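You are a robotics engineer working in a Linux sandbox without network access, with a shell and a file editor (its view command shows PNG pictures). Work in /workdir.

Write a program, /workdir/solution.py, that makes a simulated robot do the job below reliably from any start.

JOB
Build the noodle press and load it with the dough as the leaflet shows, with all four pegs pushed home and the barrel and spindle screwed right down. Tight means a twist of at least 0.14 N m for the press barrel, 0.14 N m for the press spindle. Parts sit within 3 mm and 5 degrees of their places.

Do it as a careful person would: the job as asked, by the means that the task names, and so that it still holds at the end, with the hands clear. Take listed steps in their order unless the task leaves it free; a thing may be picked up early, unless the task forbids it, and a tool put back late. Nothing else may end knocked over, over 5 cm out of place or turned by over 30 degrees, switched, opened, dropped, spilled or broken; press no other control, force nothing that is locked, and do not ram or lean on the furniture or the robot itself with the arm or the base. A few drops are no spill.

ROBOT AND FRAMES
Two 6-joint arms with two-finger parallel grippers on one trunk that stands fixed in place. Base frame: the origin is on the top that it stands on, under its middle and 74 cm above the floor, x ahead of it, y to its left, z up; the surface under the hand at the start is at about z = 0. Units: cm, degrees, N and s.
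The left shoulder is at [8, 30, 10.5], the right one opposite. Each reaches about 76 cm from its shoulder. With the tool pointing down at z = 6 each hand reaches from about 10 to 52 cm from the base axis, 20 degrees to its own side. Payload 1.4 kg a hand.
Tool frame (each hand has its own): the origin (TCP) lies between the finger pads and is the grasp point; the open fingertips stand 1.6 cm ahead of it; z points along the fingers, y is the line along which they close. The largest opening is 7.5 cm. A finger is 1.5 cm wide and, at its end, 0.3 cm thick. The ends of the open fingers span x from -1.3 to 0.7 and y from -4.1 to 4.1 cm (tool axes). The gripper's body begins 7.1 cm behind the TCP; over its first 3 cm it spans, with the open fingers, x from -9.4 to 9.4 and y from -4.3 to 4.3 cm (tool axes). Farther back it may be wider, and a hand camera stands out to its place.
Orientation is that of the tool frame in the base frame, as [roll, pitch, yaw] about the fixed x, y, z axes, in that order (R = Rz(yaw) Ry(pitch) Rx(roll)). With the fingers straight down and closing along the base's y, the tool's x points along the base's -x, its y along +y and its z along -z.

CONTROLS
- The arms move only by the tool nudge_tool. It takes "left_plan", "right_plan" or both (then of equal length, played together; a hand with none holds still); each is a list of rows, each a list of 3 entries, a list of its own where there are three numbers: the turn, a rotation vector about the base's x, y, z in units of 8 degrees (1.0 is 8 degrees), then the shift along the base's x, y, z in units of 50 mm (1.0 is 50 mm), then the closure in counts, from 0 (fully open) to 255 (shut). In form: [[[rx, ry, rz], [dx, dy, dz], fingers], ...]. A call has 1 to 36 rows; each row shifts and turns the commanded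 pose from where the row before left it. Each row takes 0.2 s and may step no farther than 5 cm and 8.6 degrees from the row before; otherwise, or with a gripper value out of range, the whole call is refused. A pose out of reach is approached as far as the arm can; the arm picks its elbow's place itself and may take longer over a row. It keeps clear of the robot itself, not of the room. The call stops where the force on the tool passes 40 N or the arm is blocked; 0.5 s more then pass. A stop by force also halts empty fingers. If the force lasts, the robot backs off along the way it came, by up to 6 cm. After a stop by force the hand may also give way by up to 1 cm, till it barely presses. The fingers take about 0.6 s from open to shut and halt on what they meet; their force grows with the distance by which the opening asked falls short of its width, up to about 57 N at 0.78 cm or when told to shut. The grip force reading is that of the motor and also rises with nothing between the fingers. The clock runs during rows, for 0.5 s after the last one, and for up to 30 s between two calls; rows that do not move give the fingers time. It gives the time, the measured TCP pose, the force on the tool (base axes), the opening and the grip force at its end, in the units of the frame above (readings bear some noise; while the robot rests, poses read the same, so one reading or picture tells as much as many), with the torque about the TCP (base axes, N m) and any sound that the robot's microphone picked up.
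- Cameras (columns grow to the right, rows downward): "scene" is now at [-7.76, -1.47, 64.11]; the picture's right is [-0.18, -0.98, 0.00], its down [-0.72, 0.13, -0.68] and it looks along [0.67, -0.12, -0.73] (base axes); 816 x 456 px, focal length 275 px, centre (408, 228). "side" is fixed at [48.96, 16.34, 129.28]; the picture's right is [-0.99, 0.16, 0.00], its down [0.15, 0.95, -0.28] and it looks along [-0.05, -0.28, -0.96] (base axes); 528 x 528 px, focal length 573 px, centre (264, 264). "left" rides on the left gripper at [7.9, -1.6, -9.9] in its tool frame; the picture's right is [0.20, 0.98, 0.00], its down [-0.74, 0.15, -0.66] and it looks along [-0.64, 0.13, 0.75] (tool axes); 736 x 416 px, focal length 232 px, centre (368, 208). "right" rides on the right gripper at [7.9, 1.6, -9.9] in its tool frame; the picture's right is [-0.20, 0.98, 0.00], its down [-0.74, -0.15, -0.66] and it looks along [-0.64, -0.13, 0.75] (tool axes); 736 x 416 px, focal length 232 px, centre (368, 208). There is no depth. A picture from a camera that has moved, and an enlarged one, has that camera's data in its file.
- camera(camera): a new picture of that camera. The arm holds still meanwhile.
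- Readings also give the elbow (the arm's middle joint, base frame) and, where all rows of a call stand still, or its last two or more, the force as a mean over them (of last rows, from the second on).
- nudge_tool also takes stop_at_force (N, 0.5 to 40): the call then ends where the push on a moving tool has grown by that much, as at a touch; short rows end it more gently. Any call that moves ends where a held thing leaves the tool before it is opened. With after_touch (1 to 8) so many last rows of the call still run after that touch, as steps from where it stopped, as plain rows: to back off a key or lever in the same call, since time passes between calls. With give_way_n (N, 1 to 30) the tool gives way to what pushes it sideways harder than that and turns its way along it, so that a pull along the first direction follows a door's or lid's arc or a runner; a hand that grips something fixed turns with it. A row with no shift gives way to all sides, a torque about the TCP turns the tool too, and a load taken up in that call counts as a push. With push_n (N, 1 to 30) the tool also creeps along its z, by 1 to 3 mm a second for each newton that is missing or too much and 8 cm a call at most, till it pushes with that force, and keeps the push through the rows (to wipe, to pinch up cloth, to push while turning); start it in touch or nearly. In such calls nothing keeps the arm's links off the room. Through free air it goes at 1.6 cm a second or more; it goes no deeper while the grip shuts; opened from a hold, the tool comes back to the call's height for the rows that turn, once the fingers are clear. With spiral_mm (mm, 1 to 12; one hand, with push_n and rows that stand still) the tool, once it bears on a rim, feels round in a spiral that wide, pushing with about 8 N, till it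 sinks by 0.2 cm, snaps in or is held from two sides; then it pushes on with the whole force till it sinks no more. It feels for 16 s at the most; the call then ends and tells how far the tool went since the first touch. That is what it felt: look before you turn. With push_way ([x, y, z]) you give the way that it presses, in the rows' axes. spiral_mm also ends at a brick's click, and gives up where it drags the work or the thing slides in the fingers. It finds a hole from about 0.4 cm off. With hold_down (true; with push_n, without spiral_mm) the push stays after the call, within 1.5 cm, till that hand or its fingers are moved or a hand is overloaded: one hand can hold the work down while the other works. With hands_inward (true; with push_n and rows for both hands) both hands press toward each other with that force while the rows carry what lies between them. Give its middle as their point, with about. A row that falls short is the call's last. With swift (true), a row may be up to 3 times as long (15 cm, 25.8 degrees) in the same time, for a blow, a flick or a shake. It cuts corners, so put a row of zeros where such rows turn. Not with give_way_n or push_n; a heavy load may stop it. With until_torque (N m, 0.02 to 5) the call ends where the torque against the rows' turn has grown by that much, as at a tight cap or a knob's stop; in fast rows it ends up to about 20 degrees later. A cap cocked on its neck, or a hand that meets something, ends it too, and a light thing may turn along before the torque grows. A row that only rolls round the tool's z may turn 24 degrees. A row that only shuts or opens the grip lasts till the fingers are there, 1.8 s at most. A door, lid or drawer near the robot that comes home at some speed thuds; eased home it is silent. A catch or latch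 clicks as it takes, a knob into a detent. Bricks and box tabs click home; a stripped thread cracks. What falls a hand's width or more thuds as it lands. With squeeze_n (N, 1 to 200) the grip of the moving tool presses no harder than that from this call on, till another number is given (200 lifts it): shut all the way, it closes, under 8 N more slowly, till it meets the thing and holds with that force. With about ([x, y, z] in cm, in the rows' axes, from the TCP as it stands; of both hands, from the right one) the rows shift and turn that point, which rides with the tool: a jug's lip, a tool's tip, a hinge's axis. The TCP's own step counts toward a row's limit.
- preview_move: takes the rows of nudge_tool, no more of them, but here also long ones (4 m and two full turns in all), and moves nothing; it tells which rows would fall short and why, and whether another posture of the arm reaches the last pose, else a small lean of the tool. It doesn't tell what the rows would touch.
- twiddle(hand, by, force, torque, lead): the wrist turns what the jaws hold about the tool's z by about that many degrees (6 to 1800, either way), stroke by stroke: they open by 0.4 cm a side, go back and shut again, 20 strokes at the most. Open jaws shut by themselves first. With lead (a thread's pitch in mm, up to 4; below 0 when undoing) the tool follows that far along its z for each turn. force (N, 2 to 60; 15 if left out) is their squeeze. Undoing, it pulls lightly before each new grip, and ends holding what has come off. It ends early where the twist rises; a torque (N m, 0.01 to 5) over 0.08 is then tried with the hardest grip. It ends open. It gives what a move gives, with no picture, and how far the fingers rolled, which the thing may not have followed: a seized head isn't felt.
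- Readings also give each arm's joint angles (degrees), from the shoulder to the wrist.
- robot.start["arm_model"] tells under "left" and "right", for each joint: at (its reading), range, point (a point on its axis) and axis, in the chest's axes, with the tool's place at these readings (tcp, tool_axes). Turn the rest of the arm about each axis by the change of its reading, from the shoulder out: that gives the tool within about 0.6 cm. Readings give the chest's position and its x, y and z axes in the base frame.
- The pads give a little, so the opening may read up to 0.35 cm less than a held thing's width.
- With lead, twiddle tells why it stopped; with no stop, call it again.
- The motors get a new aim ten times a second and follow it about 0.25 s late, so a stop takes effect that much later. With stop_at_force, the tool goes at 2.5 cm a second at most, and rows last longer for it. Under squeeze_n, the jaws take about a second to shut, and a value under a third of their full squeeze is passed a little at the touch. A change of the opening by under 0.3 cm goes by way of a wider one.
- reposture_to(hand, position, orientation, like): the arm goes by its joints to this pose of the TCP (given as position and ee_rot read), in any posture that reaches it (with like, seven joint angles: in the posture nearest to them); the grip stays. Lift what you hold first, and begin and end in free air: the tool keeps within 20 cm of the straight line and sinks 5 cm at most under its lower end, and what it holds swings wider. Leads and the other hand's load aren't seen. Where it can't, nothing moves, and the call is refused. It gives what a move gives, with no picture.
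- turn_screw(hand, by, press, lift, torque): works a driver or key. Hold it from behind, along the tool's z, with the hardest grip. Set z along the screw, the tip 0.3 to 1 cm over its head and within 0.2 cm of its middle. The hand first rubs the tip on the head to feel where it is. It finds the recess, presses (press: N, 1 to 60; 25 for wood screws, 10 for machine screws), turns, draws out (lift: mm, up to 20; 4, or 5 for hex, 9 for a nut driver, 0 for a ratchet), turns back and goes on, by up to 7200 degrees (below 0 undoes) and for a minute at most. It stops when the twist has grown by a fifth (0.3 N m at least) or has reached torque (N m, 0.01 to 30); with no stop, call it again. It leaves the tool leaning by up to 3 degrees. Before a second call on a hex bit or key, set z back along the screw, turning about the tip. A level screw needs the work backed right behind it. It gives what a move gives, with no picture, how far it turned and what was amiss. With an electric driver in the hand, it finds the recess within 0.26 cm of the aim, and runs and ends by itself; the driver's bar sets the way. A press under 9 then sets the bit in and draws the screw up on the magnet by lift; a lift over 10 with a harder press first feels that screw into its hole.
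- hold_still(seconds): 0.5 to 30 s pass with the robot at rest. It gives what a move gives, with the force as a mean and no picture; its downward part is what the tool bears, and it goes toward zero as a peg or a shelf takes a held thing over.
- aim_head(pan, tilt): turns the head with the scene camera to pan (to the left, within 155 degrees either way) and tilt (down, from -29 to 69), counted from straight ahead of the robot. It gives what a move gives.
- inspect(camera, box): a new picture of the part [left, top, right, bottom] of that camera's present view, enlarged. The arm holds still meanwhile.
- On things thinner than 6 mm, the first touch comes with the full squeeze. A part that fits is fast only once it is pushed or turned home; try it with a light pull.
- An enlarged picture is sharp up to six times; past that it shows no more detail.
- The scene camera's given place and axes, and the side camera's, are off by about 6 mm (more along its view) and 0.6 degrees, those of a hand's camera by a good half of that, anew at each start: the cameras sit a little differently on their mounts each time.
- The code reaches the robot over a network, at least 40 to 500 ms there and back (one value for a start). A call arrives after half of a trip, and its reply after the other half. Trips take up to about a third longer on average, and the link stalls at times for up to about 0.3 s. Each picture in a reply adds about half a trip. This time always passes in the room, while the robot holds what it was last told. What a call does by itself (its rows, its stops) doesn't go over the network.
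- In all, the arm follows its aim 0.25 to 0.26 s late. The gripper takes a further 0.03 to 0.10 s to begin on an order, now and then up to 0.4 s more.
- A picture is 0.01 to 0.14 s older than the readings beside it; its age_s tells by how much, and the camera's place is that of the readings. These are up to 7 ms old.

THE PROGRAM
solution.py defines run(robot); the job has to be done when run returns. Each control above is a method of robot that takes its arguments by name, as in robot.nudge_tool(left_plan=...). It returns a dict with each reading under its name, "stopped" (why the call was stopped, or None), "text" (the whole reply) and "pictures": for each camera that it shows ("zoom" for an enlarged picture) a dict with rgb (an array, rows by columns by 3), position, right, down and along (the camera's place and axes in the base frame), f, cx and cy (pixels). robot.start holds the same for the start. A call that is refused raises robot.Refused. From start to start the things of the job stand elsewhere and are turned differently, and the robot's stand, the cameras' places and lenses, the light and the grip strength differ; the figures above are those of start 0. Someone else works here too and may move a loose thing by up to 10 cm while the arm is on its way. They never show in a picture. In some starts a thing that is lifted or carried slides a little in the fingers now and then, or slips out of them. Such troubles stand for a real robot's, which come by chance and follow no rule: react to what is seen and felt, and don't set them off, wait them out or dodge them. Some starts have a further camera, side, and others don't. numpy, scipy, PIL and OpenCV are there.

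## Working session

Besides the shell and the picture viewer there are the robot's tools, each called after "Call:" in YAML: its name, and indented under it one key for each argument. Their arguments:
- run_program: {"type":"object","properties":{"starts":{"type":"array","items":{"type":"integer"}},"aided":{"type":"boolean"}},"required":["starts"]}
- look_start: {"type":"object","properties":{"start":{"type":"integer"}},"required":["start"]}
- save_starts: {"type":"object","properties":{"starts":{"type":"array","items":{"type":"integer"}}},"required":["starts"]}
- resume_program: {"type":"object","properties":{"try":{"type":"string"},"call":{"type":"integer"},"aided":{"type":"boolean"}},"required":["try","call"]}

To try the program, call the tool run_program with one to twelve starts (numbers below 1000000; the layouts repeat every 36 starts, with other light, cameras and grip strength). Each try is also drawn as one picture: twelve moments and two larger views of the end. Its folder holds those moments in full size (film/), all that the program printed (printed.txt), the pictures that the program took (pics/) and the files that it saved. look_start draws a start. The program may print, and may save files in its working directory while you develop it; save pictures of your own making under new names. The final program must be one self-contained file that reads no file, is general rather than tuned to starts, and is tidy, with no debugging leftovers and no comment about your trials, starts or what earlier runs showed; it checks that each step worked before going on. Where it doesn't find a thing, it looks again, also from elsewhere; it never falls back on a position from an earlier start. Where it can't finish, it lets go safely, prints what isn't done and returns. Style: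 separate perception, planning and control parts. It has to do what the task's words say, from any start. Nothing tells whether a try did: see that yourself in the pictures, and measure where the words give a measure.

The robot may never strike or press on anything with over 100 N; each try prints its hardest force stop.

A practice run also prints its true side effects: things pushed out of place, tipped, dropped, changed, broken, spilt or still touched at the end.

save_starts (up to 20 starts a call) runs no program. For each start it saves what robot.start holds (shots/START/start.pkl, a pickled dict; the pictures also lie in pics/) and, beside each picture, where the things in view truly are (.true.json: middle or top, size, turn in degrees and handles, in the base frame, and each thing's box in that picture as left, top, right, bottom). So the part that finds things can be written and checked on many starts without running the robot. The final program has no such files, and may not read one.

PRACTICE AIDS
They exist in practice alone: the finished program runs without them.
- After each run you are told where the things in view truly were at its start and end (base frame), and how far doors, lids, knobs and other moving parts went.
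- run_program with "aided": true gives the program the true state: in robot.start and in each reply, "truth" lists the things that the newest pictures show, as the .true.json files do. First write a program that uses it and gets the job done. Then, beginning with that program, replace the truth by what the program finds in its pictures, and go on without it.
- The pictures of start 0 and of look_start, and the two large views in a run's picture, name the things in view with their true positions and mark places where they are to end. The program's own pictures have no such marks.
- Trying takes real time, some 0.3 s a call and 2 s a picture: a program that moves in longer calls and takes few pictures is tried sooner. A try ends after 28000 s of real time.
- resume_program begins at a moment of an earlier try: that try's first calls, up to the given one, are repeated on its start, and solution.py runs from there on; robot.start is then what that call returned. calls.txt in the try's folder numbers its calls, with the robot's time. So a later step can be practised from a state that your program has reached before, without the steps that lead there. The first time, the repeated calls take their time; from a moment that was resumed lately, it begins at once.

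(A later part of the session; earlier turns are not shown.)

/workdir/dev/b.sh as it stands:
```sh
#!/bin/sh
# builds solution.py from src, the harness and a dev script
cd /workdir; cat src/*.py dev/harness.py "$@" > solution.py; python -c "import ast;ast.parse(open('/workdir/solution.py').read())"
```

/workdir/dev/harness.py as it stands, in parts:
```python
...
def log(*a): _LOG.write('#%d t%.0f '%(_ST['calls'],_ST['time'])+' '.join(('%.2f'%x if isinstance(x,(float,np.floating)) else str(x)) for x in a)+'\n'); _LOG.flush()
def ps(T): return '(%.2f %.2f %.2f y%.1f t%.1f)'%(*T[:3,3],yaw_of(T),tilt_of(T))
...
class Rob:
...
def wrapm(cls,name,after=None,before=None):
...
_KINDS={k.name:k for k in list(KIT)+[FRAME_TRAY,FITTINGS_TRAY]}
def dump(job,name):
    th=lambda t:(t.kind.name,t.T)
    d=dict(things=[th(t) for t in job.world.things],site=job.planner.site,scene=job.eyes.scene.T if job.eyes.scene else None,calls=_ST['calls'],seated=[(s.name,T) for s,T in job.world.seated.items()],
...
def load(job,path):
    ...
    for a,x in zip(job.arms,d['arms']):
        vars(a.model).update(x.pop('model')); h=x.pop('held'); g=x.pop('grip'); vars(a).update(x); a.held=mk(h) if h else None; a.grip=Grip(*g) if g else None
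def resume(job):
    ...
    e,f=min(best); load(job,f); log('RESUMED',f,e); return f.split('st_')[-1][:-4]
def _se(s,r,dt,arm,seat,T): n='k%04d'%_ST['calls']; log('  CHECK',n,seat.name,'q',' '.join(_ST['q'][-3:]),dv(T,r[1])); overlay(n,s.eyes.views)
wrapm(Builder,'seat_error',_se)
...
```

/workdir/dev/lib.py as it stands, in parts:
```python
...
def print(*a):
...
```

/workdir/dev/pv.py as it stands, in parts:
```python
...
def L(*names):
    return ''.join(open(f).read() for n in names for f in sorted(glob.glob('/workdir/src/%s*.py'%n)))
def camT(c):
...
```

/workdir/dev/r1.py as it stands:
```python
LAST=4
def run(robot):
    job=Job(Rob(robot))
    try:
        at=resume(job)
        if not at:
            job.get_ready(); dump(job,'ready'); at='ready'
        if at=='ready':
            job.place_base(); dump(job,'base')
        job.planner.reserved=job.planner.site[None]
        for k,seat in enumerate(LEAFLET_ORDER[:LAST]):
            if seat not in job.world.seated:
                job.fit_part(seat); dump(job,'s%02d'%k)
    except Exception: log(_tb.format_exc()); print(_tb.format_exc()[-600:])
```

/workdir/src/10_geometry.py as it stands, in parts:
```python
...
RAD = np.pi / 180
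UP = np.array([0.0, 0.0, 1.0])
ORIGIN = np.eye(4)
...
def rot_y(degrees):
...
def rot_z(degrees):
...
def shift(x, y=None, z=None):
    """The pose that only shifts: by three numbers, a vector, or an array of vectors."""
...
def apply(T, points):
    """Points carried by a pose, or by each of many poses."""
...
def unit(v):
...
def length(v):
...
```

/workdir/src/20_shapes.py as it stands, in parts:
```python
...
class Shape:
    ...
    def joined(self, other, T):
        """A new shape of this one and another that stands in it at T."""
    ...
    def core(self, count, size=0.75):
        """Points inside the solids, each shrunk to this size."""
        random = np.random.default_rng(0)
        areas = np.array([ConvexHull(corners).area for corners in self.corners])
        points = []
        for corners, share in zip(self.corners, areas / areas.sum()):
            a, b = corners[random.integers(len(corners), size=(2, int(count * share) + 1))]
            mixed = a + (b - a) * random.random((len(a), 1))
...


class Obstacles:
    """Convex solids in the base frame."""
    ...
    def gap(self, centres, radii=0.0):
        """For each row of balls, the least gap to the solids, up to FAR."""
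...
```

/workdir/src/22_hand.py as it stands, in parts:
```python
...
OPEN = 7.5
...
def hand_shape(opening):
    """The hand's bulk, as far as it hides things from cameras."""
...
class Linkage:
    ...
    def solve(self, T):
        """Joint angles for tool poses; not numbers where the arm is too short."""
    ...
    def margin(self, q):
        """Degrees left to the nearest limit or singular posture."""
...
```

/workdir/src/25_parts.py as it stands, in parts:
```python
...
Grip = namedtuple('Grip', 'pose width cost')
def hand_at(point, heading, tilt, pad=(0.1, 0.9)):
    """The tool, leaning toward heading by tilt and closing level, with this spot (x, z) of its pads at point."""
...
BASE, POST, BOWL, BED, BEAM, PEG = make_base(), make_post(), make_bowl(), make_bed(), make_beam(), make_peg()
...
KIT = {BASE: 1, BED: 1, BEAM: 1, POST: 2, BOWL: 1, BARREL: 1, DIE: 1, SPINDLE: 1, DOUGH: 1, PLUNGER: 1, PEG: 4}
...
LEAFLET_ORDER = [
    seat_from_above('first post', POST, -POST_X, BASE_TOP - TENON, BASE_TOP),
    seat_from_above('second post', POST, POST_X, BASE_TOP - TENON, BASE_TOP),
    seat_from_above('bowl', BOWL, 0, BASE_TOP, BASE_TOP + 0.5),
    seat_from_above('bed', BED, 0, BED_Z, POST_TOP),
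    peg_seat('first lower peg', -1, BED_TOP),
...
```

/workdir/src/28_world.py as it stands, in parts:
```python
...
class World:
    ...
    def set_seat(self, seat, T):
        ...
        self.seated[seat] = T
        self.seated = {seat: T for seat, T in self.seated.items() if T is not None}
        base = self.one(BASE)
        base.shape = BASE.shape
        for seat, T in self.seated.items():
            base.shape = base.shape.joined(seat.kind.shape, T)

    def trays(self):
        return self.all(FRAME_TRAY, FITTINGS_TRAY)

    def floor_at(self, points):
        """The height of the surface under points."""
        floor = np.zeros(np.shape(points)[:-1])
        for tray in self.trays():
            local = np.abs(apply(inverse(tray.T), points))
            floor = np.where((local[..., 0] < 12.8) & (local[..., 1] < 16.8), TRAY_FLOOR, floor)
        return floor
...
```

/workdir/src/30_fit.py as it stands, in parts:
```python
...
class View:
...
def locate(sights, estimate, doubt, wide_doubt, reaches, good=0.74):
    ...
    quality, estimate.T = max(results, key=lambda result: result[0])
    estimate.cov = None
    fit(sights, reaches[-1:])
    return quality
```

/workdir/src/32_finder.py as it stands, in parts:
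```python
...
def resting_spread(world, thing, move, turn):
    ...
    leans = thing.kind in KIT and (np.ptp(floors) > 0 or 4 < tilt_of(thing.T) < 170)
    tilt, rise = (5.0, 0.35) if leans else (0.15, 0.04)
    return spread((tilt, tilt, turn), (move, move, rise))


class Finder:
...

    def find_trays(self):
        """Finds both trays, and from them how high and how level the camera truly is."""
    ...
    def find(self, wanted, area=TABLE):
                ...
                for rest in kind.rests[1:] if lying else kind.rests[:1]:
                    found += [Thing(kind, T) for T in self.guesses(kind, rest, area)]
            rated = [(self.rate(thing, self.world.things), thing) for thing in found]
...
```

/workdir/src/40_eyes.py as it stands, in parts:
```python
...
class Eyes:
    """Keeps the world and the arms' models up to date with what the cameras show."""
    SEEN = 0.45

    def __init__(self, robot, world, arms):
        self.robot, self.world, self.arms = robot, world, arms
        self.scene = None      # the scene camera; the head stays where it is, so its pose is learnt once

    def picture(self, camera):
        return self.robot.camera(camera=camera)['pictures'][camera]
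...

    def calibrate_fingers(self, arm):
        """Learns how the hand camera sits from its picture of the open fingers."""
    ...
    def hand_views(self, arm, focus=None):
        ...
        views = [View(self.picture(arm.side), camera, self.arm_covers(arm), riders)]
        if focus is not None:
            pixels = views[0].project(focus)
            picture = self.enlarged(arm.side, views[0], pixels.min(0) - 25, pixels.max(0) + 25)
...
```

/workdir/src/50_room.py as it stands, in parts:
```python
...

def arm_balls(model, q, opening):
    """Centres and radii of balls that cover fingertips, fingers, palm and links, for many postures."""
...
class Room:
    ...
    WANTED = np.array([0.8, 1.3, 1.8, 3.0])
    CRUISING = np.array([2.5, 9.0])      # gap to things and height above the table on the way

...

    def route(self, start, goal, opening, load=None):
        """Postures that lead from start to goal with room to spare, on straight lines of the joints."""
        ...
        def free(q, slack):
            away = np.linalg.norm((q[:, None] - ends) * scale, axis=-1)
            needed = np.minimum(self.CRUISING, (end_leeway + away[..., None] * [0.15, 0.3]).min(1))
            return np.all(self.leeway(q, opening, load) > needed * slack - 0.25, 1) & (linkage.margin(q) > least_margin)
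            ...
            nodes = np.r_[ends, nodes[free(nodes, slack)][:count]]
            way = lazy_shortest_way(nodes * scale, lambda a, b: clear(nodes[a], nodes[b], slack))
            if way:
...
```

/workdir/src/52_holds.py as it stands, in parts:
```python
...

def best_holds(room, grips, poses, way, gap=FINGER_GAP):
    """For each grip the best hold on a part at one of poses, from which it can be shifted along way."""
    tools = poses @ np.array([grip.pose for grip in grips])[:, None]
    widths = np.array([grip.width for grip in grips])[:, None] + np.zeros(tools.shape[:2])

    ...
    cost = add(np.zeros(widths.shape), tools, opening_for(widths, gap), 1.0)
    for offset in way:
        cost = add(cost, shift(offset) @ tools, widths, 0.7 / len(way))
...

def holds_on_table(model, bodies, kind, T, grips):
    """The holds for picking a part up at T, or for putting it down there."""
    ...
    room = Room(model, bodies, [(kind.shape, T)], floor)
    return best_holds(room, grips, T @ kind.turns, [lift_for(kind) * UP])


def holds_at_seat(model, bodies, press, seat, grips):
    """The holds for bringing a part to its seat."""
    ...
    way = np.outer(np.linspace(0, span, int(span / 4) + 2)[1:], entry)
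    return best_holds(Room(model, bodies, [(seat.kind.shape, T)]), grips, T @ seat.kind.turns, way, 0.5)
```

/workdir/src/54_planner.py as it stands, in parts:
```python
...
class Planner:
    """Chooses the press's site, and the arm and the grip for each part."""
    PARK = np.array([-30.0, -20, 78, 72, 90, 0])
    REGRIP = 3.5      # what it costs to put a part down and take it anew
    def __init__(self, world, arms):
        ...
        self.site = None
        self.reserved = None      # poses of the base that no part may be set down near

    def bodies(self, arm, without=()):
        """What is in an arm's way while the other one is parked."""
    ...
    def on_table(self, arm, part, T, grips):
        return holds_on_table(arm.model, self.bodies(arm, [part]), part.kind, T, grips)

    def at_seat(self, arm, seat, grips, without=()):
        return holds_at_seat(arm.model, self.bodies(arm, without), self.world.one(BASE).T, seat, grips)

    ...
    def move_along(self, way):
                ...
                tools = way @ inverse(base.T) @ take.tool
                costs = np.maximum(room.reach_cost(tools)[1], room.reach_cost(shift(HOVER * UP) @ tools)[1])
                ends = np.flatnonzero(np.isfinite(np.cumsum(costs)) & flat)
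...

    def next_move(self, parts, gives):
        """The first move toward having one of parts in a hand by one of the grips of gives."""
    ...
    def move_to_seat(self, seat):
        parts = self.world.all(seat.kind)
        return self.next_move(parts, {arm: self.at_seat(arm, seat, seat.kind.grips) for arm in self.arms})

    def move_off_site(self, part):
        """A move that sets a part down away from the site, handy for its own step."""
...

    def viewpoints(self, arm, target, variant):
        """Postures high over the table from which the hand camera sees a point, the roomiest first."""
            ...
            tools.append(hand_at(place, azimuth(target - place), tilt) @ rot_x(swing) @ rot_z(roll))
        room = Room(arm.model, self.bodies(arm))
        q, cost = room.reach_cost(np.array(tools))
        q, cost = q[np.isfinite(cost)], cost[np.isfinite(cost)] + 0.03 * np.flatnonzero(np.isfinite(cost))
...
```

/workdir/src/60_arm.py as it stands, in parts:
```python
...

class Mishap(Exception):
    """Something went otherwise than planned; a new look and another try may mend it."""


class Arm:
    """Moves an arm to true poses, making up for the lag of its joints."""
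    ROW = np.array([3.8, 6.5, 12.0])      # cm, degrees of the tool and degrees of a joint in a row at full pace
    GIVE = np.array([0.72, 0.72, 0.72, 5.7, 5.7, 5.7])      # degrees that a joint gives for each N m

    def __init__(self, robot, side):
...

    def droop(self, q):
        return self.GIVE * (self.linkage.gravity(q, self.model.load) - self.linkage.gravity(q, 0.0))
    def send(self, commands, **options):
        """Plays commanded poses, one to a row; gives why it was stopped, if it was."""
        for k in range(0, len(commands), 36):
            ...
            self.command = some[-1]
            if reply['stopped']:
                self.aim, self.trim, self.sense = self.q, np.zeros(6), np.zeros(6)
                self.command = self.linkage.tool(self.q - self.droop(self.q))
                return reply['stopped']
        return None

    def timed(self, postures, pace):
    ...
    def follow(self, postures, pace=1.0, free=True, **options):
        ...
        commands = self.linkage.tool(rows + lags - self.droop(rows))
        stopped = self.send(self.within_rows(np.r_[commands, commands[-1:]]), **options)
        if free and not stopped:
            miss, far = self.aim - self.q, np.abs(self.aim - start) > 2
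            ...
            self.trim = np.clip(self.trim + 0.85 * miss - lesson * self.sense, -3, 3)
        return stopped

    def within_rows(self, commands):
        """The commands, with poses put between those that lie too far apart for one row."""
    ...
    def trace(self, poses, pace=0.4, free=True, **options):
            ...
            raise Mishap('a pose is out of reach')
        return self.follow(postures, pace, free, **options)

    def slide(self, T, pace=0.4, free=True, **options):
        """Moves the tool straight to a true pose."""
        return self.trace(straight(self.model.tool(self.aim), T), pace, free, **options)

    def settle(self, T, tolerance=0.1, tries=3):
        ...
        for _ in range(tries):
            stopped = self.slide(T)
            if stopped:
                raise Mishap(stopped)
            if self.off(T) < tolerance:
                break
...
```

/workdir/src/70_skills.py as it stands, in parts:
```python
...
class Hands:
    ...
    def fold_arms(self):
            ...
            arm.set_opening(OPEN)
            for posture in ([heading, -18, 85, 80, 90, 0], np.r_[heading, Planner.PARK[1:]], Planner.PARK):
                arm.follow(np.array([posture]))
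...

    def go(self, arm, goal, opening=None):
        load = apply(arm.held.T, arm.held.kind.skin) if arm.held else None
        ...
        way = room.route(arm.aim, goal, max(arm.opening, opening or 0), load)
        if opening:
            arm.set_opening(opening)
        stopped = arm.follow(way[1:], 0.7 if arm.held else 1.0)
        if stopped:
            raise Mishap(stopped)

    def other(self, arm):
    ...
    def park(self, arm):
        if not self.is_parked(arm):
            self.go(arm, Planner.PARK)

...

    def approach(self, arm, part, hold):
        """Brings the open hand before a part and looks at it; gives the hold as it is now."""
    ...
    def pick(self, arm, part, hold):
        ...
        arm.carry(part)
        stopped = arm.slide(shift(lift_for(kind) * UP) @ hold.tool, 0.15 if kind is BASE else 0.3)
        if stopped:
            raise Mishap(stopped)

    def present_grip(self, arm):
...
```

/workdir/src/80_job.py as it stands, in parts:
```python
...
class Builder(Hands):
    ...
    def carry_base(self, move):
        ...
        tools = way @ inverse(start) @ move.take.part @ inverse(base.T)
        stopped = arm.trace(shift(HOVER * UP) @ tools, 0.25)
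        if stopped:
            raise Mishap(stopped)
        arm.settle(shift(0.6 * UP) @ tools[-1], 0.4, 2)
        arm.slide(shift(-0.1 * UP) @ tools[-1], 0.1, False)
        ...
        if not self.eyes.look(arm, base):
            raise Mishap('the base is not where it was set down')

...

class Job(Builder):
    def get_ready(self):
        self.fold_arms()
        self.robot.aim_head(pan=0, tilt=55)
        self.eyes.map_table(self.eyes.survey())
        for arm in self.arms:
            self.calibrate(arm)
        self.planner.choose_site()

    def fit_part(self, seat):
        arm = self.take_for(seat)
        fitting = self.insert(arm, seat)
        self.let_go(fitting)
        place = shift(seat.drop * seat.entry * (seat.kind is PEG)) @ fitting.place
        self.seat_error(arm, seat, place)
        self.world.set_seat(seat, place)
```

```bash
cd /workdir; cat > dev/off.py <<'EOF'
# offline: job=offline('runs/012_start4','ready')
import os,pickle,sys,time,glob
os.makedirs('/tmp/off',exist_ok=True); os.chdir('/tmp/off')
exec(''.join(open(f).read() for f in sorted(glob.glob('/workdir/src/*.py')))+open('/workdir/dev/harness.py').read())
_LOG=sys.stdout
class _R:
    start=pickle.load(open('/workdir/shots/0/start.pkl','rb')); Refused=Exception
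def offline(run,name):
    job=Job(Rob(_R())); load(job,'/workdir/%s/st_%s.pkl'%(run,name)); job.planner.reserved=job.planner.site[None] if job.planner.site is not None else None; return job
EOF
cat > dev/t6.py <<'EOF'
exec(open('/workdir/dev/off.py').read())
job=offline('runs/012_start4','ready'); arm=job.arms[0]
bed=job.world.one(BED); bed.T=shift(13,56,0)@rot_z(100)
m=job.planner.move_along(job.planner.way_for_base())
start=arm.model.solve(shift(11.32,55.75,7.71)@rot_z(10)@rot_y(160)); goal=arm.model.solve(m.take.back)
print(start,goal,ps(m.take.back)); room=Room(arm.model,job.planner.bodies(arm))
print(room.leeway(np.array([start,goal]),7.5,None),room.gaps(np.array([start,goal]),7.5),arm.linkage.margin(np.array([start,goal])))
for a,b in ((start,Planner.PARK),(Planner.PARK,goal),(start,goal)):
    try: print(room.route(a,b,7.5))
    except Stuck: print('no')
EOF
OMP_NUM_THREADS=1 python dev/t6.py
```

```text
#33 t0  PLAN base left cost 1.54 15 of 15 tilt 30 (54.00 16.80 0.00 y18.2 t0.0) (38.00 5.00 0.00 y96.2 t0.0) cpu 0.2
[-81.98  -3.94 117.8   59.38  73.7  -69.77] [ 11.56  28.12  80.91  44.07  76.98 -25.45] (52.02 18.55 8.32 y138.1 t149.8)
[[3.   6.03]
 [3.   6.64]] (array([[3., 3., 3., 3.],
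       [3., 3., 3., 3.]]), array([[ 6.03,  9.38, 13.12, 19.08],
       [ 6.64,  9.73, 11.53, 17.63]])) [28.62 43.93]
[[-81.98  -3.94 117.8   59.38  73.7  -69.77]
 [-30.   -20.    78.    72.    90.     0.  ]]
#33 t0    route 3 cpu 0.0
[[-30.   -20.    78.    72.    90.     0.  ]
 [-12.47  -9.66  78.99  67.73  82.49 -22.69]
 [ 11.56  28.12  80.91  44.07  76.98 -25.45]]
no
```

```bash
cd /workdir; cat > dev/sub.py <<'EOF'
def sub(f,a,b,n=1):
    import glob
    f=glob.glob('/workdir/src/%s*.py'%f)[0] if f[0].isdigit() else '/workdir/'+f
    s=open(f).read(); assert a in s,(f,a[:80]); open(f,'w').write(s.replace(a,b,n))
def cut(f,a,b,new):
    "replaces from marker a up to (not including) marker b; b None = end of file"
    import glob
    f=glob.glob('/workdir/src/%s*.py'%f)[0] if f[0].isdigit() else '/workdir/'+f
    s=open(f).read(); i=s.index(a); j=s.index(b,i+1) if b else len(s); open(f,'w').write(s[:i]+new+s[j:])
EOF
python - <<'EOF'
exec(open('/workdir/dev/sub.py').read())
cut('50','        random = np.random.default_rng(0)\n        for count, slack','            way = lazy','''        random = np.random.default_rng(0)
        for count, slack, wild in ((50, 1.0, 0), (130, 1.0, 0), (130, 1.0, 0.3), (250, 0.7, 0.6), (400, 0.45, 1)):
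            nodes = self.detours(start, goal, 8 * count, wild, random)
            nodes = np.r_[ends, nodes[free(nodes, slack)][:count]]
''')
sub('50','''    def route(self''','''    def detours(self, start, goal, count, wild, random):
        """Postures beside the straight way. Unless wild, they leave the tool's tilt as it is."""
        linkage = self.model.linkage
        line = start + np.clip(random.uniform(-0.3, 1.3, (count, 1)), 0, 1) * (goal - start)
        tools = linkage.tool(line)
        offsets = (random.normal(size=(count, 3)) * [0.7, 0.7, 0.5] + 0.7 * UP) * random.uniform(2, 18, (count, 1))
        nodes = linkage.solve(shift(offsets) @ tools @ rot_z(0))
        folded = np.c_[line[:, 0], np.tile(FOLDED, (count, 1))]
        nodes = np.where(np.isfinite(nodes), nodes, line)
        nodes += min(1, 3 * wild) * random.random((count, 1)) ** 2 * (folded - nodes)
        return nodes + wild * random.normal(size=nodes.shape) * random.random((count, 1)) * [25, 25, 30, 45, 45, 70]

    def route(self''')
sub('50',' @ tools @ rot_z(0))',' @ tools)')
sub('50','''def arm_balls(''','''FOLDED = np.array([-20.0, 78, 72, 90, 0])      # the outer five joints of an arm that is drawn in and up


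def arm_balls(''')
sub('50','CRUISING = np.array([2.5, 9.0]) ','CRUISING = np.array([2.5, 8.0]) ')
sub('54','PARK = np.array([-30.0, -20, 78, 72, 90, 0])','PARK = np.r_[-30, FOLDED]')
sub('70','np.r_[heading, Planner.PARK[1:]]','np.r_[heading, FOLDED]')
sub('32','''    tilt, rise = (5.0, 0.35) if leans else (0.15, 0.04)
''','''    tilt, rise = (5.0, 0.35) if leans else (0.15, 0.04)
    if thing.kind.period == 0 and abs(thing.T[2, 2]) > 0.9:
        turn = 0.01
''')
EOF
OMP_NUM_THREADS=1 python dev/t6.py; dev/b.sh dev/r1.py
```

```text
#33 t0  PLAN base left cost 1.54 15 of 15 tilt 30 (54.00 16.80 0.00 y18.2 t0.0) (38.00 5.00 0.00 y96.2 t0.0) cpu 0.2
[-81.98  -3.94 117.8   59.38  73.7  -69.77] [ 11.56  28.12  80.91  44.07  76.98 -25.45] (52.02 18.55 8.32 y138.1 t149.8)
[[3.   6.03]
 [3.   6.64]] (array([[3., 3., 3., 3.],
       [3., 3., 3., 3.]]), array([[ 6.03,  9.38, 13.12, 19.08],
       [ 6.64,  9.73, 11.53, 17.63]])) [28.62 43.93]
[[-81.98  -3.94 117.8   59.38  73.7  -69.77]
 [-30.   -20.    78.    72.    90.     0.  ]]
#33 t0    route 3 cpu 0.0
[[-30.   -20.    78.    72.    90.     0.  ]
 [-13.29 -10.61  76.51  71.41  88.05  -5.76]
 [ 11.56  28.12  80.91  44.07  76.98 -25.45]]
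#33 t0    route 3 cpu 1.2
[[-81.98  -3.94 117.8   59.38  73.7  -69.77]
 [ -9.95   3.24  72.62  78.12  75.89 -25.11]
 [ 11.56  28.12  80.91  44.07  76.98 -25.45]]
```

Call:
resume_program:
  try: "012_start4"
  call: 33

```text
start 4: the program ran to its end; ended at 107 s after 19 calls; force stops 0; side effects: none; picture: runs/013_start4/film.png
truly, at the start (base frame, cm): press base middle [53.3, 17.3, 1.6], turned -162.0 degrees; press post middle [48.8, 48.6, 13.3], turned -92.0 degrees; press post middle [48.6, 39.6, 13.3], turned -92.0 degrees; steel bowl middle [24.0, 1.1, 2.2], turned -81.0 degrees; press bed middle [26.7, 20.9, 1.3], turned 180.0 degrees; noodle die middle [8.6, -7.6, 0.8], turned 124.0 degrees; rice dough middle [29.4, -43.2, 1.4], turned -40.0 degrees; press plunger middle [41.4, -40.4, 2.4], turned -23.0 degrees; press beam middle [25.3, 45.3, 1.5], turned 81.0 degrees; press peg middle [25.6, -22.6, 1.4], turned 88.0 degrees; press peg middle [25.1, -29.7, 1.4], turned -65.0 degrees; press peg middle [23.7, -16.9, 1.4], turned 31.0 degrees; press peg middle [5.2, -16.1, 0.9], turned -92.0 degrees; press barrel middle [30.7, -22.5, 3.6], turned -90.0 degrees; press spindle middle [41.7, -27.1, 4.4], turned -136.0 degrees; fittings tray middle [32.2, -22.5, 1.6], turned -90.0 degrees
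truly, at the end (base frame, cm): press base middle [50.0, 9.2, 1.6], turned -158.0 degrees; press post middle [48.8, 48.6, 13.3], turned -92.0 degrees; press post middle [48.6, 39.6, 13.3], turned -92.0 degrees; steel bowl middle [24.0, 1.1, 2.2], turned -81.0 degrees; press bed middle [12.6, 56.6, 1.3], turned -80.0 degrees; noodle die middle [8.6, -7.6, 0.8], turned 124.0 degrees; rice dough middle [29.4, -43.2, 1.4], turned -40.0 degrees; press plunger middle [41.4, -40.4, 2.4], turned -23.0 degrees; press beam middle [25.3, 45.3, 1.5], turned 81.0 degrees; press peg middle [25.6, -22.6, 1.4], turned 88.0 degrees; press peg middle [25.1, -29.7, 1.4], turned -65.0 degrees; press peg middle [23.7, -16.9, 1.4], turned 31.0 degrees; press peg middle [5.2, -16.1, 0.9], turned -92.0 degrees; press barrel middle [30.7, -22.5, 3.6], turned -90.0 degrees; press spindle middle [41.7, -27.1, 4.4], turned -136.0 degrees; frame tray middle [37.7, 44.4, 1.4], turned -92.0 degrees
 ~~~~~~~~~~~~~~^^
  File "solution.py", line 2263, in place_base
    self.carry_base(self.planner.move_along(way))
    ~~~~~~~~~~~~~~~^^^^^^^^^^^^^^^^^^^^^^^^^^^^^^
  File "solution.py", line 2237, in carry_base
    self.pick(arm, base, move.take)
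    ~~~~~~~~~^^^^^^^^^^^^^^^^^^^^^^
  File "solution.py", line 2138, in pick
    kind, hold = part.kind, self.approach(arm, part, hold)
                            ~~~~~~~~~~~~~^^^^^^^^^^^^^^^^^
  File "solution.py", line 2126, in approach
    raise Mishap('the %s is not where it was' % part.kind.name)
<run_path>.Mishap: the base is not where it was
```

```bash
cd /workdir; python - <<'EOF'
exec(open('/workdir/dev/sub.py').read())
# ---- arm: stops raise
cut('60','class Mishap','class Arm','''class Mishap(Exception):
    """Something went otherwise than planned; a new look and another try may mend it."""

    def __init__(self, text, suspect=None):
        super().__init__(text)
        self.suspect = suspect      # a thing that isn't where it was thought to be


''')
sub('60','''"""Plays commanded poses, one to a row; gives why it was stopped, if it was."""''','''"""Plays commanded poses, one to a row."""''')
sub('60','''            if reply['stopped']:
                self.aim, self.trim, self.sense = self.q, np.zeros(6), np.zeros(6)
                self.command = self.linkage.tool(self.q - self.droop(self.q))
                return reply['stopped']
        return None
''','''            lost = self.held and (self.opening < self.grip.width - 1.0 or 'left the tool' in (reply['stopped'] or ''))
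            if lost:
                self.carry(None)
            if reply['stopped']:
                self.aim, self.trim, self.sense = self.q, np.zeros(6), np.zeros(6)
                self.command = self.linkage.tool(self.q - self.droop(self.q))
            if lost or reply['stopped']:
                raise Mishap(reply['stopped'] or 'the part has left the fingers')
''')
sub('60','''        stopped = self.send(self.within_rows(np.r_[commands, commands[-1:]]), **options)
        if free and not stopped:''','''        self.send(self.within_rows(np.r_[commands, commands[-1:]]), **options)
        if free:''')
sub('60','''-3, 3)
        return stopped
''','''-3, 3)
''')
sub('60','        return self.follow(postures, pace','        self.follow(postures, pace')
sub('60','        return self.trace(straight','        self.trace(straight')
sub('60','''            stopped = self.slide(T)
            if stopped:
                raise Mishap(stopped)
''','''            self.slide(T)
''')
sub('70','''        stopped = arm.follow(way[1:], 0.7 if arm.held else 1.0)
        if stopped:
            raise Mishap(stopped)
''','''        arm.follow(way[1:], 0.7 if arm.held else 1.0)
''')
sub('70','''        stopped = arm.slide(shift(lift_for(kind) * UP) @ hold.tool, 0.15 if kind is BASE else 0.3)
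        if stopped:
            raise Mishap(stopped)
''','''        arm.slide(shift(lift_for(kind) * UP) @ hold.tool, 0.15 if kind is BASE else 0.3)
''')
sub('80','''        stopped = arm.trace(shift(HOVER * UP) @ tools, 0.25)
        if stopped:
            raise Mishap(stopped)
''','''        arm.trace(shift(HOVER * UP) @ tools, 0.25)
''')
# ---- world
sub('28','''    def trays(self):''','''    def missing(self):
        """How many parts of each kind are neither on the table nor in the press."""
        known = [thing.kind for thing in self.things] + [seat.kind for seat in self.seated]
        return {kind: count - known.count(kind) for kind, count in KIT.items() if count > known.count(kind)}

    def trays(self):''')
sub('28','''        self.seated = {seat: T for seat, T in self.seated.items() if T is not None}
        base = self.one(BASE)
        base.shape = BASE.shape
        for seat, T in self.seated.items():
            base.shape = base.shape.joined(seat.kind.shape, T)
''','''        self.seated = {seat: T for seat, T in self.seated.items() if T is not None}
        self.one(BASE).shape = self.press_shape()

    def press_shape(self):
        shape = BASE.shape
        for seat, T in self.seated.items():
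            shape = shape.joined(seat.kind.shape, T)
        return shape

    def new_thing(self, kind, T):
        thing = Thing(kind, T)
        if kind is BASE:
            thing.shape = self.press_shape()
        return thing
''')
sub('32','found += [Thing(kind, T) for T in','found += [self.world.new_thing(kind, T) for T in')
sub('32','''    def find_trays(self):''','''    def shows(self, points, without=None):
        """Which points the view shows, for all that is known to stand in the way."""
        others = [(thing.shape, thing) for thing in self.world.things if thing is not without]
        hidden = Sight(self.view, None, None, others).hidden(points)
        return self.view.inside(self.view.project(points)) & (self.view.local(points)[:, 2] > 3) & ~hidden

    def review(self):
        """Forgets the parts that the view should show and doesn't, and follows those that have shifted."""
        for part in self.world.all(*KIT):
            if self.shows(apply(part.T, part.kind.core), part).mean() > 0.6:
                seen = copy.copy(part)
                if self.rate(seen, [thing for thing in self.world.things if thing is not part]) < 0.42:
                    self.world.things.remove(part)
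                elif length(seen.centre - part.centre) > 0.5:
                    part.T = seen.T

    def find_trays(self):''')
sub('40','''    def calibrate_fingers(self''','''    def review_table(self):
        """Looks the table over anew; gives the spots on it that the scene camera doesn't show."""
        finder = Finder(self.survey(), self.world)
        finder.review()
        finder.find(self.world.missing())
        return self.blind_spots(finder)

    def blind_spots(self, finder):
        spots = grid(*TABLE, 2.5) + UP
        spots = spots[Obstacles(self.world.bodies()).gap(spots[:, None]) > 0.5]
        return spots, ~finder.shows(spots)

    def search_near(self, arm):
        """Looks for the missing parts with a hand's camera."""
        views = self.hand_views(arm)
        self.place_camera(arm, views)
        eye = views[0].eye[:2]
        area = np.clip([eye - self.NEAR, eye + self.NEAR], *TABLE)
        Finder(views[0], self.world).find(self.world.missing(), area)

    def near_sight(self, arm, q, spots):
        """Which spots a hand's camera would show from close by, with the arm in a posture."""
        camera = Estimate(arm.model.tool(q) @ arm.model.mount)
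        covers = [(shape, T, 0.0) for shape, T in self.world.bodies()] + [(hand_shape(OPEN), arm.model.tool(q), 0.5)]
        view = self.lenses[arm].seen_from(camera, covers)
        view.riders = []
        shown = (view.inside(view.project(spots), 30) & (view.local(spots)[:, 2] > 3)
                 & (np.linalg.norm(spots[:, :2] - view.eye[:2], axis=1) < self.NEAR - 3))
        shown[shown] = ~view.covered(spots[shown])
        return shown

    def calibrate_fingers(self''')
sub('40','''    SEEN = 0.45
''','''    SEEN = 0.45
    NEAR = 30.0      # a hand's camera finds things up to so far away
''')
sub('40','''is learnt once
''','''is learnt once
        self.lenses = {}       # each hand camera's latest view
''')
sub('40','''        if focus is not None:
''','''        self.lenses[arm] = views[0]
        if focus is not None:
''')
sub('40','''            estimate.cov = None

    def review''','''            estimate.cov = None
        return self.blind_spots(finder)

    def review''')
# ---- room
sub('50','''            needed = np.minimum(self.CRUISING, (end_leeway + away[..., None] * [0.15, 0.3]).min(1))''','''            needed = np.minimum(self.CRUISING, (end_leeway + away[..., None] * [0.15, 0.5 * slack]).min(1))''')
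sub('50','''            nodes = self.detours(start, goal, 8 * count, wild, random)
''','''            nodes = np.r_[raised[np.isfinite(raised).all(1)], self.detours(start, goal, 8 * count, wild, random)]
''')
sub('50','''        random = np.random.default_rng(0)
        for count, slack, wild in ((50''','''        raised = linkage.solve(shift(np.outer((3, 6, 10, 15), UP))[:, None] @ linkage.tool(ends)).reshape(-1, 6)
        random = np.random.default_rng(0)
        for count, slack, wild in ((50''')
sub('50','''    def detours(self''','''    def way_out(self, T, opening, load=None):
        """The end of the best straight move, up or back, that gets the tool clear of things."""
        backward = -T[:3, 2]
        flat = unit(backward * [1, 1, 0] + 0.05 * UP)
        best = -np.inf, T
        for direction in unit([UP, UP + backward, backward, flat + backward, flat]):
            tools = shift(np.outer(np.arange(0, 9.1, 0.75), direction)) @ T
            q, cost = self.reach_cost(tools)
            count = np.isfinite(np.cumsum(cost[1:])).sum() + 1
            if count > 1 and np.isfinite(q[0]).all():
                gaps, heights = self.leeway(q[:count], opening, load).T
                worst = np.minimum.accumulate(np.minimum(gaps - min(gaps[0], 1.0), 0))
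                scores = 6 * worst + gaps + 0.3 * np.minimum(heights, self.CRUISING[1])
                best = max(best, (scores.max(), tools[scores.argmax()]), key=lambda pair: pair[0])
        return best[1]

    def detours(self''')
# ---- holds: shunned
sub('52','def best_holds(room, grips, poses, way, gap=FINGER_GAP):','def best_holds(room, grips, poses, way, shunned, gap=FINGER_GAP):')
sub('52','''from which it can be shifted along way."""''','''from which it can be shifted along way.

    Holds near the shunned poses of the tool, at which something has gone wrong, cost more."""''')
sub('52','''    for offset in way:''','''    for T in shunned:
        cost += 2.5 * ((np.linalg.norm(tools[..., :3, 3] - T[:3, 3], axis=-1) < 7)
                       & (np.sum(tools[..., :3, :3] * T[:3, :3], (-1, -2)) > 1 + 2 * np.cos(14 * RAD)))
    for offset in way:''')
sub('52','kind, T, grips):','kind, T, grips, shunned=()):')
sub('52','[lift_for(kind) * UP])','[lift_for(kind) * UP], shunned)')
sub('52','press, seat, grips):','press, seat, grips, shunned=()):')
sub('52','''    return best_holds(Room(model, bodies, [(seat.kind.shape, T)]), grips, T @ seat.kind.turns, way, 0.5)''','''    room = Room(model, bodies, [(seat.kind.shape, T)])
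    return best_holds(room, grips, T @ seat.kind.turns, way, shunned, 0.5)''')
sub('54','part.kind, T, grips)\n','part.kind, T, grips, self.shunned)\n')
sub('54','''    def at_seat(self, arm, seat, grips, without=()):
        return holds_at_seat(arm.model, self.bodies(arm, without), self.world.one(BASE).T, seat, grips)''','''    def at_seat(self, arm, seat, grips):
        return holds_at_seat(arm.model, self.bodies(arm), self.world.one(BASE).T, seat, grips, self.shunned)''')
sub('54','''down near
''','''down near
        self.shunned = []         # poses of a tool at which something has gone wrong in this step
''')
sub('54','''    def viewpoints(self''','''    def lookouts(self, arm):
        """Postures all round the arm's foot, high over the table, from which to search it."""
        places = [(arm.linkage.foot * [1, 1, 0] + radius * rot_z(bearing)[:3, 0] + 16 * UP, bearing)
                  for radius in (21, 30, 40) for bearing in np.arange(-100, 101, 20)]
        tools = [hand_at(place, bearing + turn, 10) for place, bearing in places for turn in (0, -70, 70)]
        return self.roomy(arm, np.array(tools))

    def roomy(self, arm, tools):
        """The postures for those poses of the tool that are far from all things, the easiest first."""
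        room = Room(arm.model, self.bodies(arm))
        q, cost = room.reach_cost(tools)
        q, cost = q[np.isfinite(cost)], (cost + 0.03 * np.arange(len(cost)))[np.isfinite(cost)]
        if not len(q):
            return q
        roomy = np.all(room.leeway(q, OPEN, None) > [2.9, 8], 1)
        return q[roomy][np.argsort(cost[roomy])]

    def viewpoints(self''')
cut('54','''        room = Room(arm.model, self.bodies(arm))
        q, cost = room.reach_cost(np.array(tools))''',None,'''        return self.roomy(arm, np.array(tools))
''')
sub('54','''        parts = self.world.all(seat.kind)
''','''        parts = self.world.all(seat.kind)
        if not parts:
            raise Stuck('the %s is not found' % seat.name)
''')
# ---- skills
cut('70','    def go(self','        if opening:','''    def room(self, arm):
        other = self.other(arm)
        return Room(arm.model, self.world.bodies() + [(arm_shape(other.model, other.q), ORIGIN)])

    def go(self, arm, goal, opening=None):
        way = self.room(arm).route(arm.aim, goal, max(arm.opening, opening or 0), arm.load_points())
''')
sub('60','''    def droop(self''','''    def load_points(self):
        return apply(self.held.T, self.held.kind.skin) if self.held else None

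    def droop(self''')
sub('70',"""                raise Mishap('the %s is not where it was' % part.kind.name)""","""                raise Mishap('the %s is not where it was' % part.kind.name, part)""")
sub('70','''    def approach(self''','''    def search(self, spots, blind):
        """Searches with the hands' cameras while parts are missing, first where the scene camera is blind."""
        worth = np.where(blind, 1.0, 0.06)
        options = self.world.missing() and [(arm, q, self.eyes.near_sight(arm, q, spots))
                                            for arm in self.arms for q in self.planner.lookouts(arm)]
        for _ in range(16):
            if not self.world.missing() or not options:
                return
            gains = [worth @ shown * (0.7 if self.is_parked(arm) else 1.0) for arm, _, shown in options]
            arm, q, shown = options.pop(int(np.argmax(gains)))
            worth[shown] *= 0.15
            try:
                self.travel(arm, q, OPEN)
            except Stuck:
                continue
            self.eyes.search_near(arm)

    def take_stock(self, suspect=None):
        """Gets both hands empty and out of the way, and looks where everything is."""
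        for arm in self.arms:
            if not self.is_parked(arm):
                self.planner.shunned.append(arm.tool)
                arm.slide(self.room(arm).way_out(arm.tool, arm.opening, arm.load_points()))
            if arm.held:
                self.put_down(arm, self.planner.spot_for(arm))
        for arm in self.arms:
            self.park(arm)
        if suspect in self.world.things:
            self.world.things.remove(suspect)
        self.search(*self.eyes.review_table())

    def approach(self''')
sub('70','''            self.go(arm, Planner.PARK)''','''            self.go(arm, Planner.PARK, OPEN if arm.opening > 0.5 else None)''')
sub('70','''            self.go(arm, Planner.PARK, OPEN if arm.opening > 0.5 else None)''','''            self.go(arm, Planner.PARK)''')
sub('54','''    def next_move(self''','''    def spot_for(self, arm):
        """A place near by at which an arm can set down the part that it holds."""
        part = arm.held
        poses, cost = self.spots(part, -20 if part.kind is BASE else 1.5)
        cost = cost + 0.05 * np.linalg.norm(poses[:, :3, 3] - arm.tool[:3, 3], axis=1)
        cost += self.reach_costs(arm, part.kind, poses, [Hold(0, arm.grip, None, None, None)])[0]
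        for k in np.argsort(cost)[:80]:
            if np.isfinite(self.on_table(arm, part, poses[k], [arm.grip])[0].cost):
                return poses[k]
        raise Stuck('there is no place to set the %s down' % part.kind.name)

    def next_move(self''')
sub('80',"""raise Mishap('the base is not where it was set down')""","""raise Mishap('the base is not where it was set down', base)""")
cut('80','class Job(Builder)','    def fit_part','''class Job(Builder):
    TRIES = 7

    def insist(self, step, *details):
        """Does a step; after a mishap it takes stock and tries again."""
        self.planner.shunned, trouble = [], None
        for _ in range(self.TRIES):
            try:
                if trouble:
                    self.take_stock(getattr(trouble, 'suspect', None))
                return step(*details)
            except (Mishap, Stuck) as error:
                trouble = error
                self.note(error)
        raise Stuck(str(trouble))

    def note(self, error):
        pass

    def get_ready(self):
        self.fold_arms()
        self.robot.aim_head(pan=0, tilt=55)
        spots, blind = self.eyes.map_table(self.eyes.survey())
        for arm in self.arms:
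            self.calibrate(arm)
        self.search(spots, blind)
        self.planner.choose_site()

''')
sub('dev/harness.py',"def _se(","""wrapm(Job,'note',lambda s,r,dt,e: log('MISHAP',type(e).__name__,e,' < '.join(f.name for f in _tb.extract_tb(e.__traceback__)[::-1] if f.name!='g')))
wrapm(Finder,'review',lambda s,r,dt: log('  REVIEW missing',[k.name for k in s.world.missing()],'cpu %.1f'%dt) or cv2.imwrite('v%04d.jpg'%_ST['calls'],s.view.rgb[...,::-1]))
def _se(""")
sub('dev/harness.py',"def dump(job,name):","def dump(job,name):\n    job.eyes.lenses=getattr(job.eyes,'lenses',{})")
sub('dev/harness.py',"def dump(job,name):\n    job.eyes.lenses=getattr(job.eyes,'lenses',{})","def dump(job,name):")
sub('dev/harness.py',"a.grip=Grip(*g) if g else None","a.grip=Grip(*g) if g else None; job.eyes.lenses[a]=View(job.robot.start['pictures'].get(a.side) or dict(rgb=np.zeros((416,736,3),np.uint8),f=232,cx=368,cy=208),None)")
sub('dev/harness.py',"job.robot.start['pictures'].get(a.side)","(job.robot.start.get('pictures') or {}).get(a.side)")
EOF
cat > dev/r1.py <<'EOF'
LAST=4
def run(robot):
    job=Job(Rob(robot))
    try:
        at=resume(job)
        if not at:
            job.get_ready(); dump(job,'ready'); at='ready'
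        if at=='ready':
            job.insist(job.place_base); dump(job,'base')
        job.planner.reserved=job.planner.site[None]
        for k,seat in enumerate(LEAFLET_ORDER[:LAST]):
            if seat not in job.world.seated:
                job.insist(job.fit_part,seat); dump(job,'s%02d'%k)
    except Exception: log(_tb.format_exc()); print(_tb.format_exc()[-200:])
EOF
cat > dev/l.sh <<'EOF'
#!/bin/sh
# dev/l.sh RUN_START [from-regex] : log without the plain moves
sed -n "/${2:-STATE ready\\|RESUMED}/,\$p" /workdir/runs/$1/log.txt | grep -v "${3:-  mv \\|  route\\|shut}" | cut -c1-${4:-190}
EOF
chmod +x dev/l.sh; dev/b.sh dev/r1.py
```

```text
(no output)
```

Call:
resume_program:
  try: "012_start4"
  call: 33

```text
start 4: the program ran to its end; ended at 318 s after 137 calls; force stops 0; side effects: np post0 is still touched; picture: runs/014_start4/film.png
truly, at the start (base frame, cm): press base middle [53.3, 17.3, 1.6], turned -162.0 degrees; press post middle [48.8, 48.6, 13.3], turned -92.0 degrees; press post middle [48.6, 39.6, 13.3], turned -92.0 degrees; steel bowl middle [24.0, 1.1, 2.2], turned -81.0 degrees; press bed middle [26.7, 20.9, 1.3], turned 180.0 degrees; noodle die middle [8.6, -7.6, 0.8], turned 124.0 degrees; rice dough middle [29.4, -43.2, 1.4], turned -40.0 degrees; press plunger middle [41.4, -40.4, 2.4], turned -23.0 degrees; press beam middle [25.3, 45.3, 1.5], turned 81.0 degrees; press peg middle [25.6, -22.6, 1.4], turned 88.0 degrees; press peg middle [25.1, -29.7, 1.4], turned -65.0 degrees; press peg middle [23.7, -16.9, 1.4], turned 31.0 degrees; press peg middle [5.2, -16.1, 0.9], turned -92.0 degrees; press barrel middle [30.7, -22.5, 3.6], turned -90.0 degrees; press spindle middle [41.7, -27.1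, 4.4], turned -136.0 degrees; fittings tray middle [32.2, -22.5, 1.6], turned -90.0 degrees
truly, at the end (base frame, cm): press base middle [37.1, 5.2, 1.6], turned -85.0 degrees; press post middle [38.3, -2.7, 16.7], turned -84.0 degrees; press post middle [48.6, 39.6, 13.3], turned -92.0 degrees; steel bowl middle [24.0, 1.1, 2.2], turned -81.0 degrees; press bed middle [12.7, 56.4, 1.3], turned -80.0 degrees; noodle die middle [8.6, -7.6, 0.8], turned 124.0 degrees; rice dough middle [29.4, -43.2, 1.4], turned -40.0 degrees; press plunger middle [41.4, -40.4, 2.4], turned -23.0 degrees; press beam middle [25.3, 45.3, 1.5], turned 81.0 degrees; press peg middle [25.6, -22.6, 1.4], turned 88.0 degrees; press peg middle [25.1, -29.7, 1.4], turned -65.0 degrees; press peg middle [23.7, -16.9, 1.4], turned 31.0 degrees; press peg middle [5.2, -16.1, 0.9], turned -92.0 degrees; press barrel middle [30.7, -22.5, 3.6], turned -90.0 degrees; press spindle middle [41.7, -27.1, 4.4], turned -136.0 degrees; fittings tray middle [32.2, -22.5, 1.6], turned -90.0 degrees
t); dump(job,'s%02d'%k)
    ~~~~~~~~~~^^^^^^^^^^^^^^^^^^^
  File "solution.py", line 2501, in insist
    raise Stuck(str(trouble))
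<run_path>.Stuck: the first post and its place are not both in sight
```

```bash
cd /workdir; dev/l.sh 014_start4
```

```text
#33 t62 RESUMED /workdir/runs/012_start4/st_ready.pkl 0.20
#33 t62  PLAN left bed (27.28 20.37 -0.02 y0.1 t0.2) cost 0.8 grip 31 tool tilt 20 head -90 put (13.00 56.00 0.00 y100.0 t0.0) cpu 1.0
#36 t72   LOOK k0036 left True q mera=0.77 sure=0.85 tool [0.08 -0.01 -0.08 | 0.2 0.0 0.1] bed[-0.05 0.06 0.04 | 0.1 0.1 0.1]  cpu 0.2
#44 t90   LOOK k0044 left True q held=0.82 mera=0.79 tool [-0.27 -0.11 0.01 | 0.2 0.4 -0.1]  held [0.04 -0.01 -0.03 | 0.2 -0.3 -0.1] cpu 0.1
#49 t100  PLAN base left cost 1.53 15 of 15 tilt 30 (54.00 16.80 0.00 y18.2 t0.0) (38.00 5.00 0.00 y96.2 t0.0) cpu 0.2
#51 t107   LOOK k0051 left False q mera=0.52 sure=0.21 tool [0.14 0.49 0.21 | 0.2 -0.0 0.2] base[0.00 0.00 0.00 | 0.0 0.0 0.0]  cpu 0.3
#51 t107 MISHAP Mishap the base is not where it was approach < pick < carry_base < place_base < insist
#60 t114   REVIEW missing ['base'] cpu 0.4
#60 t114   FOUND [('base', '(50.71 8.67 0.03 y22.2 t0.2)')] cpu 0.8
#60 t114  PLAN base left cost 1.46 15 of 15 tilt 30 (50.71 8.67 0.00 y22.2 t0.0) (38.00 5.00 0.00 y96.2 t0.0) cpu 0.2
#62 t124   LOOK k0062 left True q mera=0.76 sure=0.82 tool [0.11 0.18 -0.11 | -0.1 0.1 0.1] base[0.06 0.41 0.04 | -0.1 0.1 0.2]  cpu 0.1
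#78 t159   LOOK k0078 left True q mera=0.72 sure=0.82 tool [-0.14 -0.34 -0.15 | -0.4 -0.1 -0.2] base[-0.18 -0.14 0.02 | 0.0 0.0 -0.7]  cpu 0.1
#78 t159 STATE base real 73
#78 t159  PLAN left post (49.46 48.20 0.49 y89.1 t0.3) cost 0.7 grip 2 tool tilt 75 head -1 put None cpu 0.0
#80 t166   LOOK k0080 left True q mera=0.81 sure=0.82 tool [0.11 -0.13 -0.02 | -0.1 0.0 0.0] post[-0.21 0.21 -0.00 | 0.1 0.0 0.2]  cpu 0.1
#90 t189   LOOK k0090 left True q held=0.84 mera=0.80 sure=0.88 tool [-0.05 -0.17 -0.04 | -0.4 -0.2 -0.2] base[-0.06 -0.01 -0.00 | -0.0 0.0 0.2] held [-0.15 -0.03 0.33 | -0.3 -0.6 -0.3] cpu 
#95 t194   LOOK k0095 left True q held=0.81 mera=0.80 sure=0.88 tool [-0.02 -0.08 0.01 | -0.0 -0.1 -0.1] base[0.06 -0.13 -0.00 | -0.0 0.0 -0.0] held [-0.04 0.01 0.06 | -0.0 -0.5 0.1] cpu 0.1
#100 t199   LOOK k0100 left False q held=0.81 mera=0.80 sure=0.00 tool [-0.01 -0.03 0.00 | -0.1 -0.0 -0.1] base[0.00 0.00 0.00 | 0.0 0.0 0.0] held [-0.05 0.02 0.06 | 0.0 -0.6 0.2] cpu 0.2
#100 t199 MISHAP Mishap the first post and its place are not both in sight line_up < insert < fit_part < insist
#103 t206   LOOK k0103 left False q held=0.83 mera=0.43 tool [-0.18 -0.07 -0.03 | -0.0 0.2 -0.0]  held [-0.01 0.00 0.05 | 0.2 0.2 -0.0] cpu 0.1
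#103 t206 MISHAP Mishap the post is not seen in the hand put_down < take_stock < insist
#106 t211   LOOK k0106 left False q held=0.82 mera=0.44 tool [0.07 -0.00 0.01 | 0.1 -0.0 0.0]  held [-0.00 0.01 -0.01 | -0.0 -0.1 0.1] cpu 0.1
#106 t211 MISHAP Mishap the post is not seen in the hand put_down < take_stock < insist
#109 t216   LOOK k0109 left False q held=0.82 mera=0.40 tool [-0.05 -0.07 -0.02 | -0.0 0.0 -0.0]  held [0.03 -0.00 -0.05 | 0.0 0.4 -0.1] cpu 0.1
#109 t216 MISHAP Mishap the post is not seen in the hand put_down < take_stock < insist
#112 t221   LOOK k0112 left False q held=0.79 mera=0.41 tool [0.33 -0.34 -0.17 | 0.1 -0.5 -0.0]  held [0.03 -0.00 -0.02 | 0.0 0.3 -0.0] cpu 0.1
#112 t221 MISHAP Mishap the post is not seen in the hand put_down < take_stock < insist
#115 t226   LOOK k0115 left True q held=0.77 mera=0.47 tool [-0.08 0.07 0.11 | -0.0 0.2 0.1]  held [0.01 -0.00 -0.02 | 0.0 0.1 0.0] cpu 0.1
#129 t243   REVIEW missing [] cpu 0.4
#129 t243   FOUND [] cpu 0.0
#129 t243  PLAN right post (41.00 -21.00 0.50 y-120.0 t0.0) cost 1.7 grip 7 tool tilt 90 head -30 put None cpu 0.0
#131 t251   LOOK k0131 right True q mera=0.80 sure=0.87 tool [0.01 0.20 -0.15 | 0.2 -0.7 0.2] post[-0.64 0.15 -0.01 | 0.0 -0.1 -0.5]  cpu 0.1
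#141 t267   LOOK k0141 right False q held=0.83 mera=0.00 sure=0.00 tool [0.00 0.00 0.00 | 0.0 0.0 0.0] base[0.00 0.00 0.00 | 0.0 0.0 0.0] held [-0.00 -0.08 0.07 | -0.3 0.1 -0.2] cpu 0.1
#141 t267 MISHAP Mishap the first post and its place are not both in sight line_up < insert < fit_part < insist
#144 t276   LOOK k0144 right True q held=0.85 mera=0.74 tool [0.06 0.02 0.05 | 0.3 0.1 -0.0]  held [-0.00 -0.00 -0.02 | 0.1 0.0 -0.0] cpu 0.1
#158 t291   REVIEW missing [] cpu 0.5
#158 t291   FOUND [] cpu 0.0
#158 t291  PLAN right post (41.00 -21.00 0.50 y-40.0 t0.0) cost 2.9 grip 2 tool tilt 75 head 50 put None cpu 0.0
#160 t300   LOOK k0160 right True q mera=0.76 sure=0.82 tool [0.25 -0.11 -0.18 | 0.2 0.2 -0.1] post[0.05 -0.07 -0.01 | -0.1 -0.1 -0.9]  cpu 0.1
#170 t317   LOOK k0170 right False q held=0.83 mera=0.56 sure=0.00 tool [-0.01 0.04 -0.01 | 0.0 0.1 0.0] base[0.00 0.00 0.00 | 0.0 0.0 0.0] held [-0.20 0.04 0.40 | 0.2 -2.3 -0.0] cpu 0.2
#170 t317 MISHAP Mishap the first post and its place are not both in sight line_up < insert < fit_part < insist
#170 t317 Traceback (most recent call last):
  File "solution.py", line 2624, in run
    job.insist(job.fit_part,seat); dump(job,'s%02d'%k)
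    ~~~~~~~~~~^^^^^^^^^^^^^^^^^^^
  File "solution.py", line 2501, in insist
    raise Stuck(str(trouble))
<run_path>.Stuck: the first post and its place are not both in sight
```

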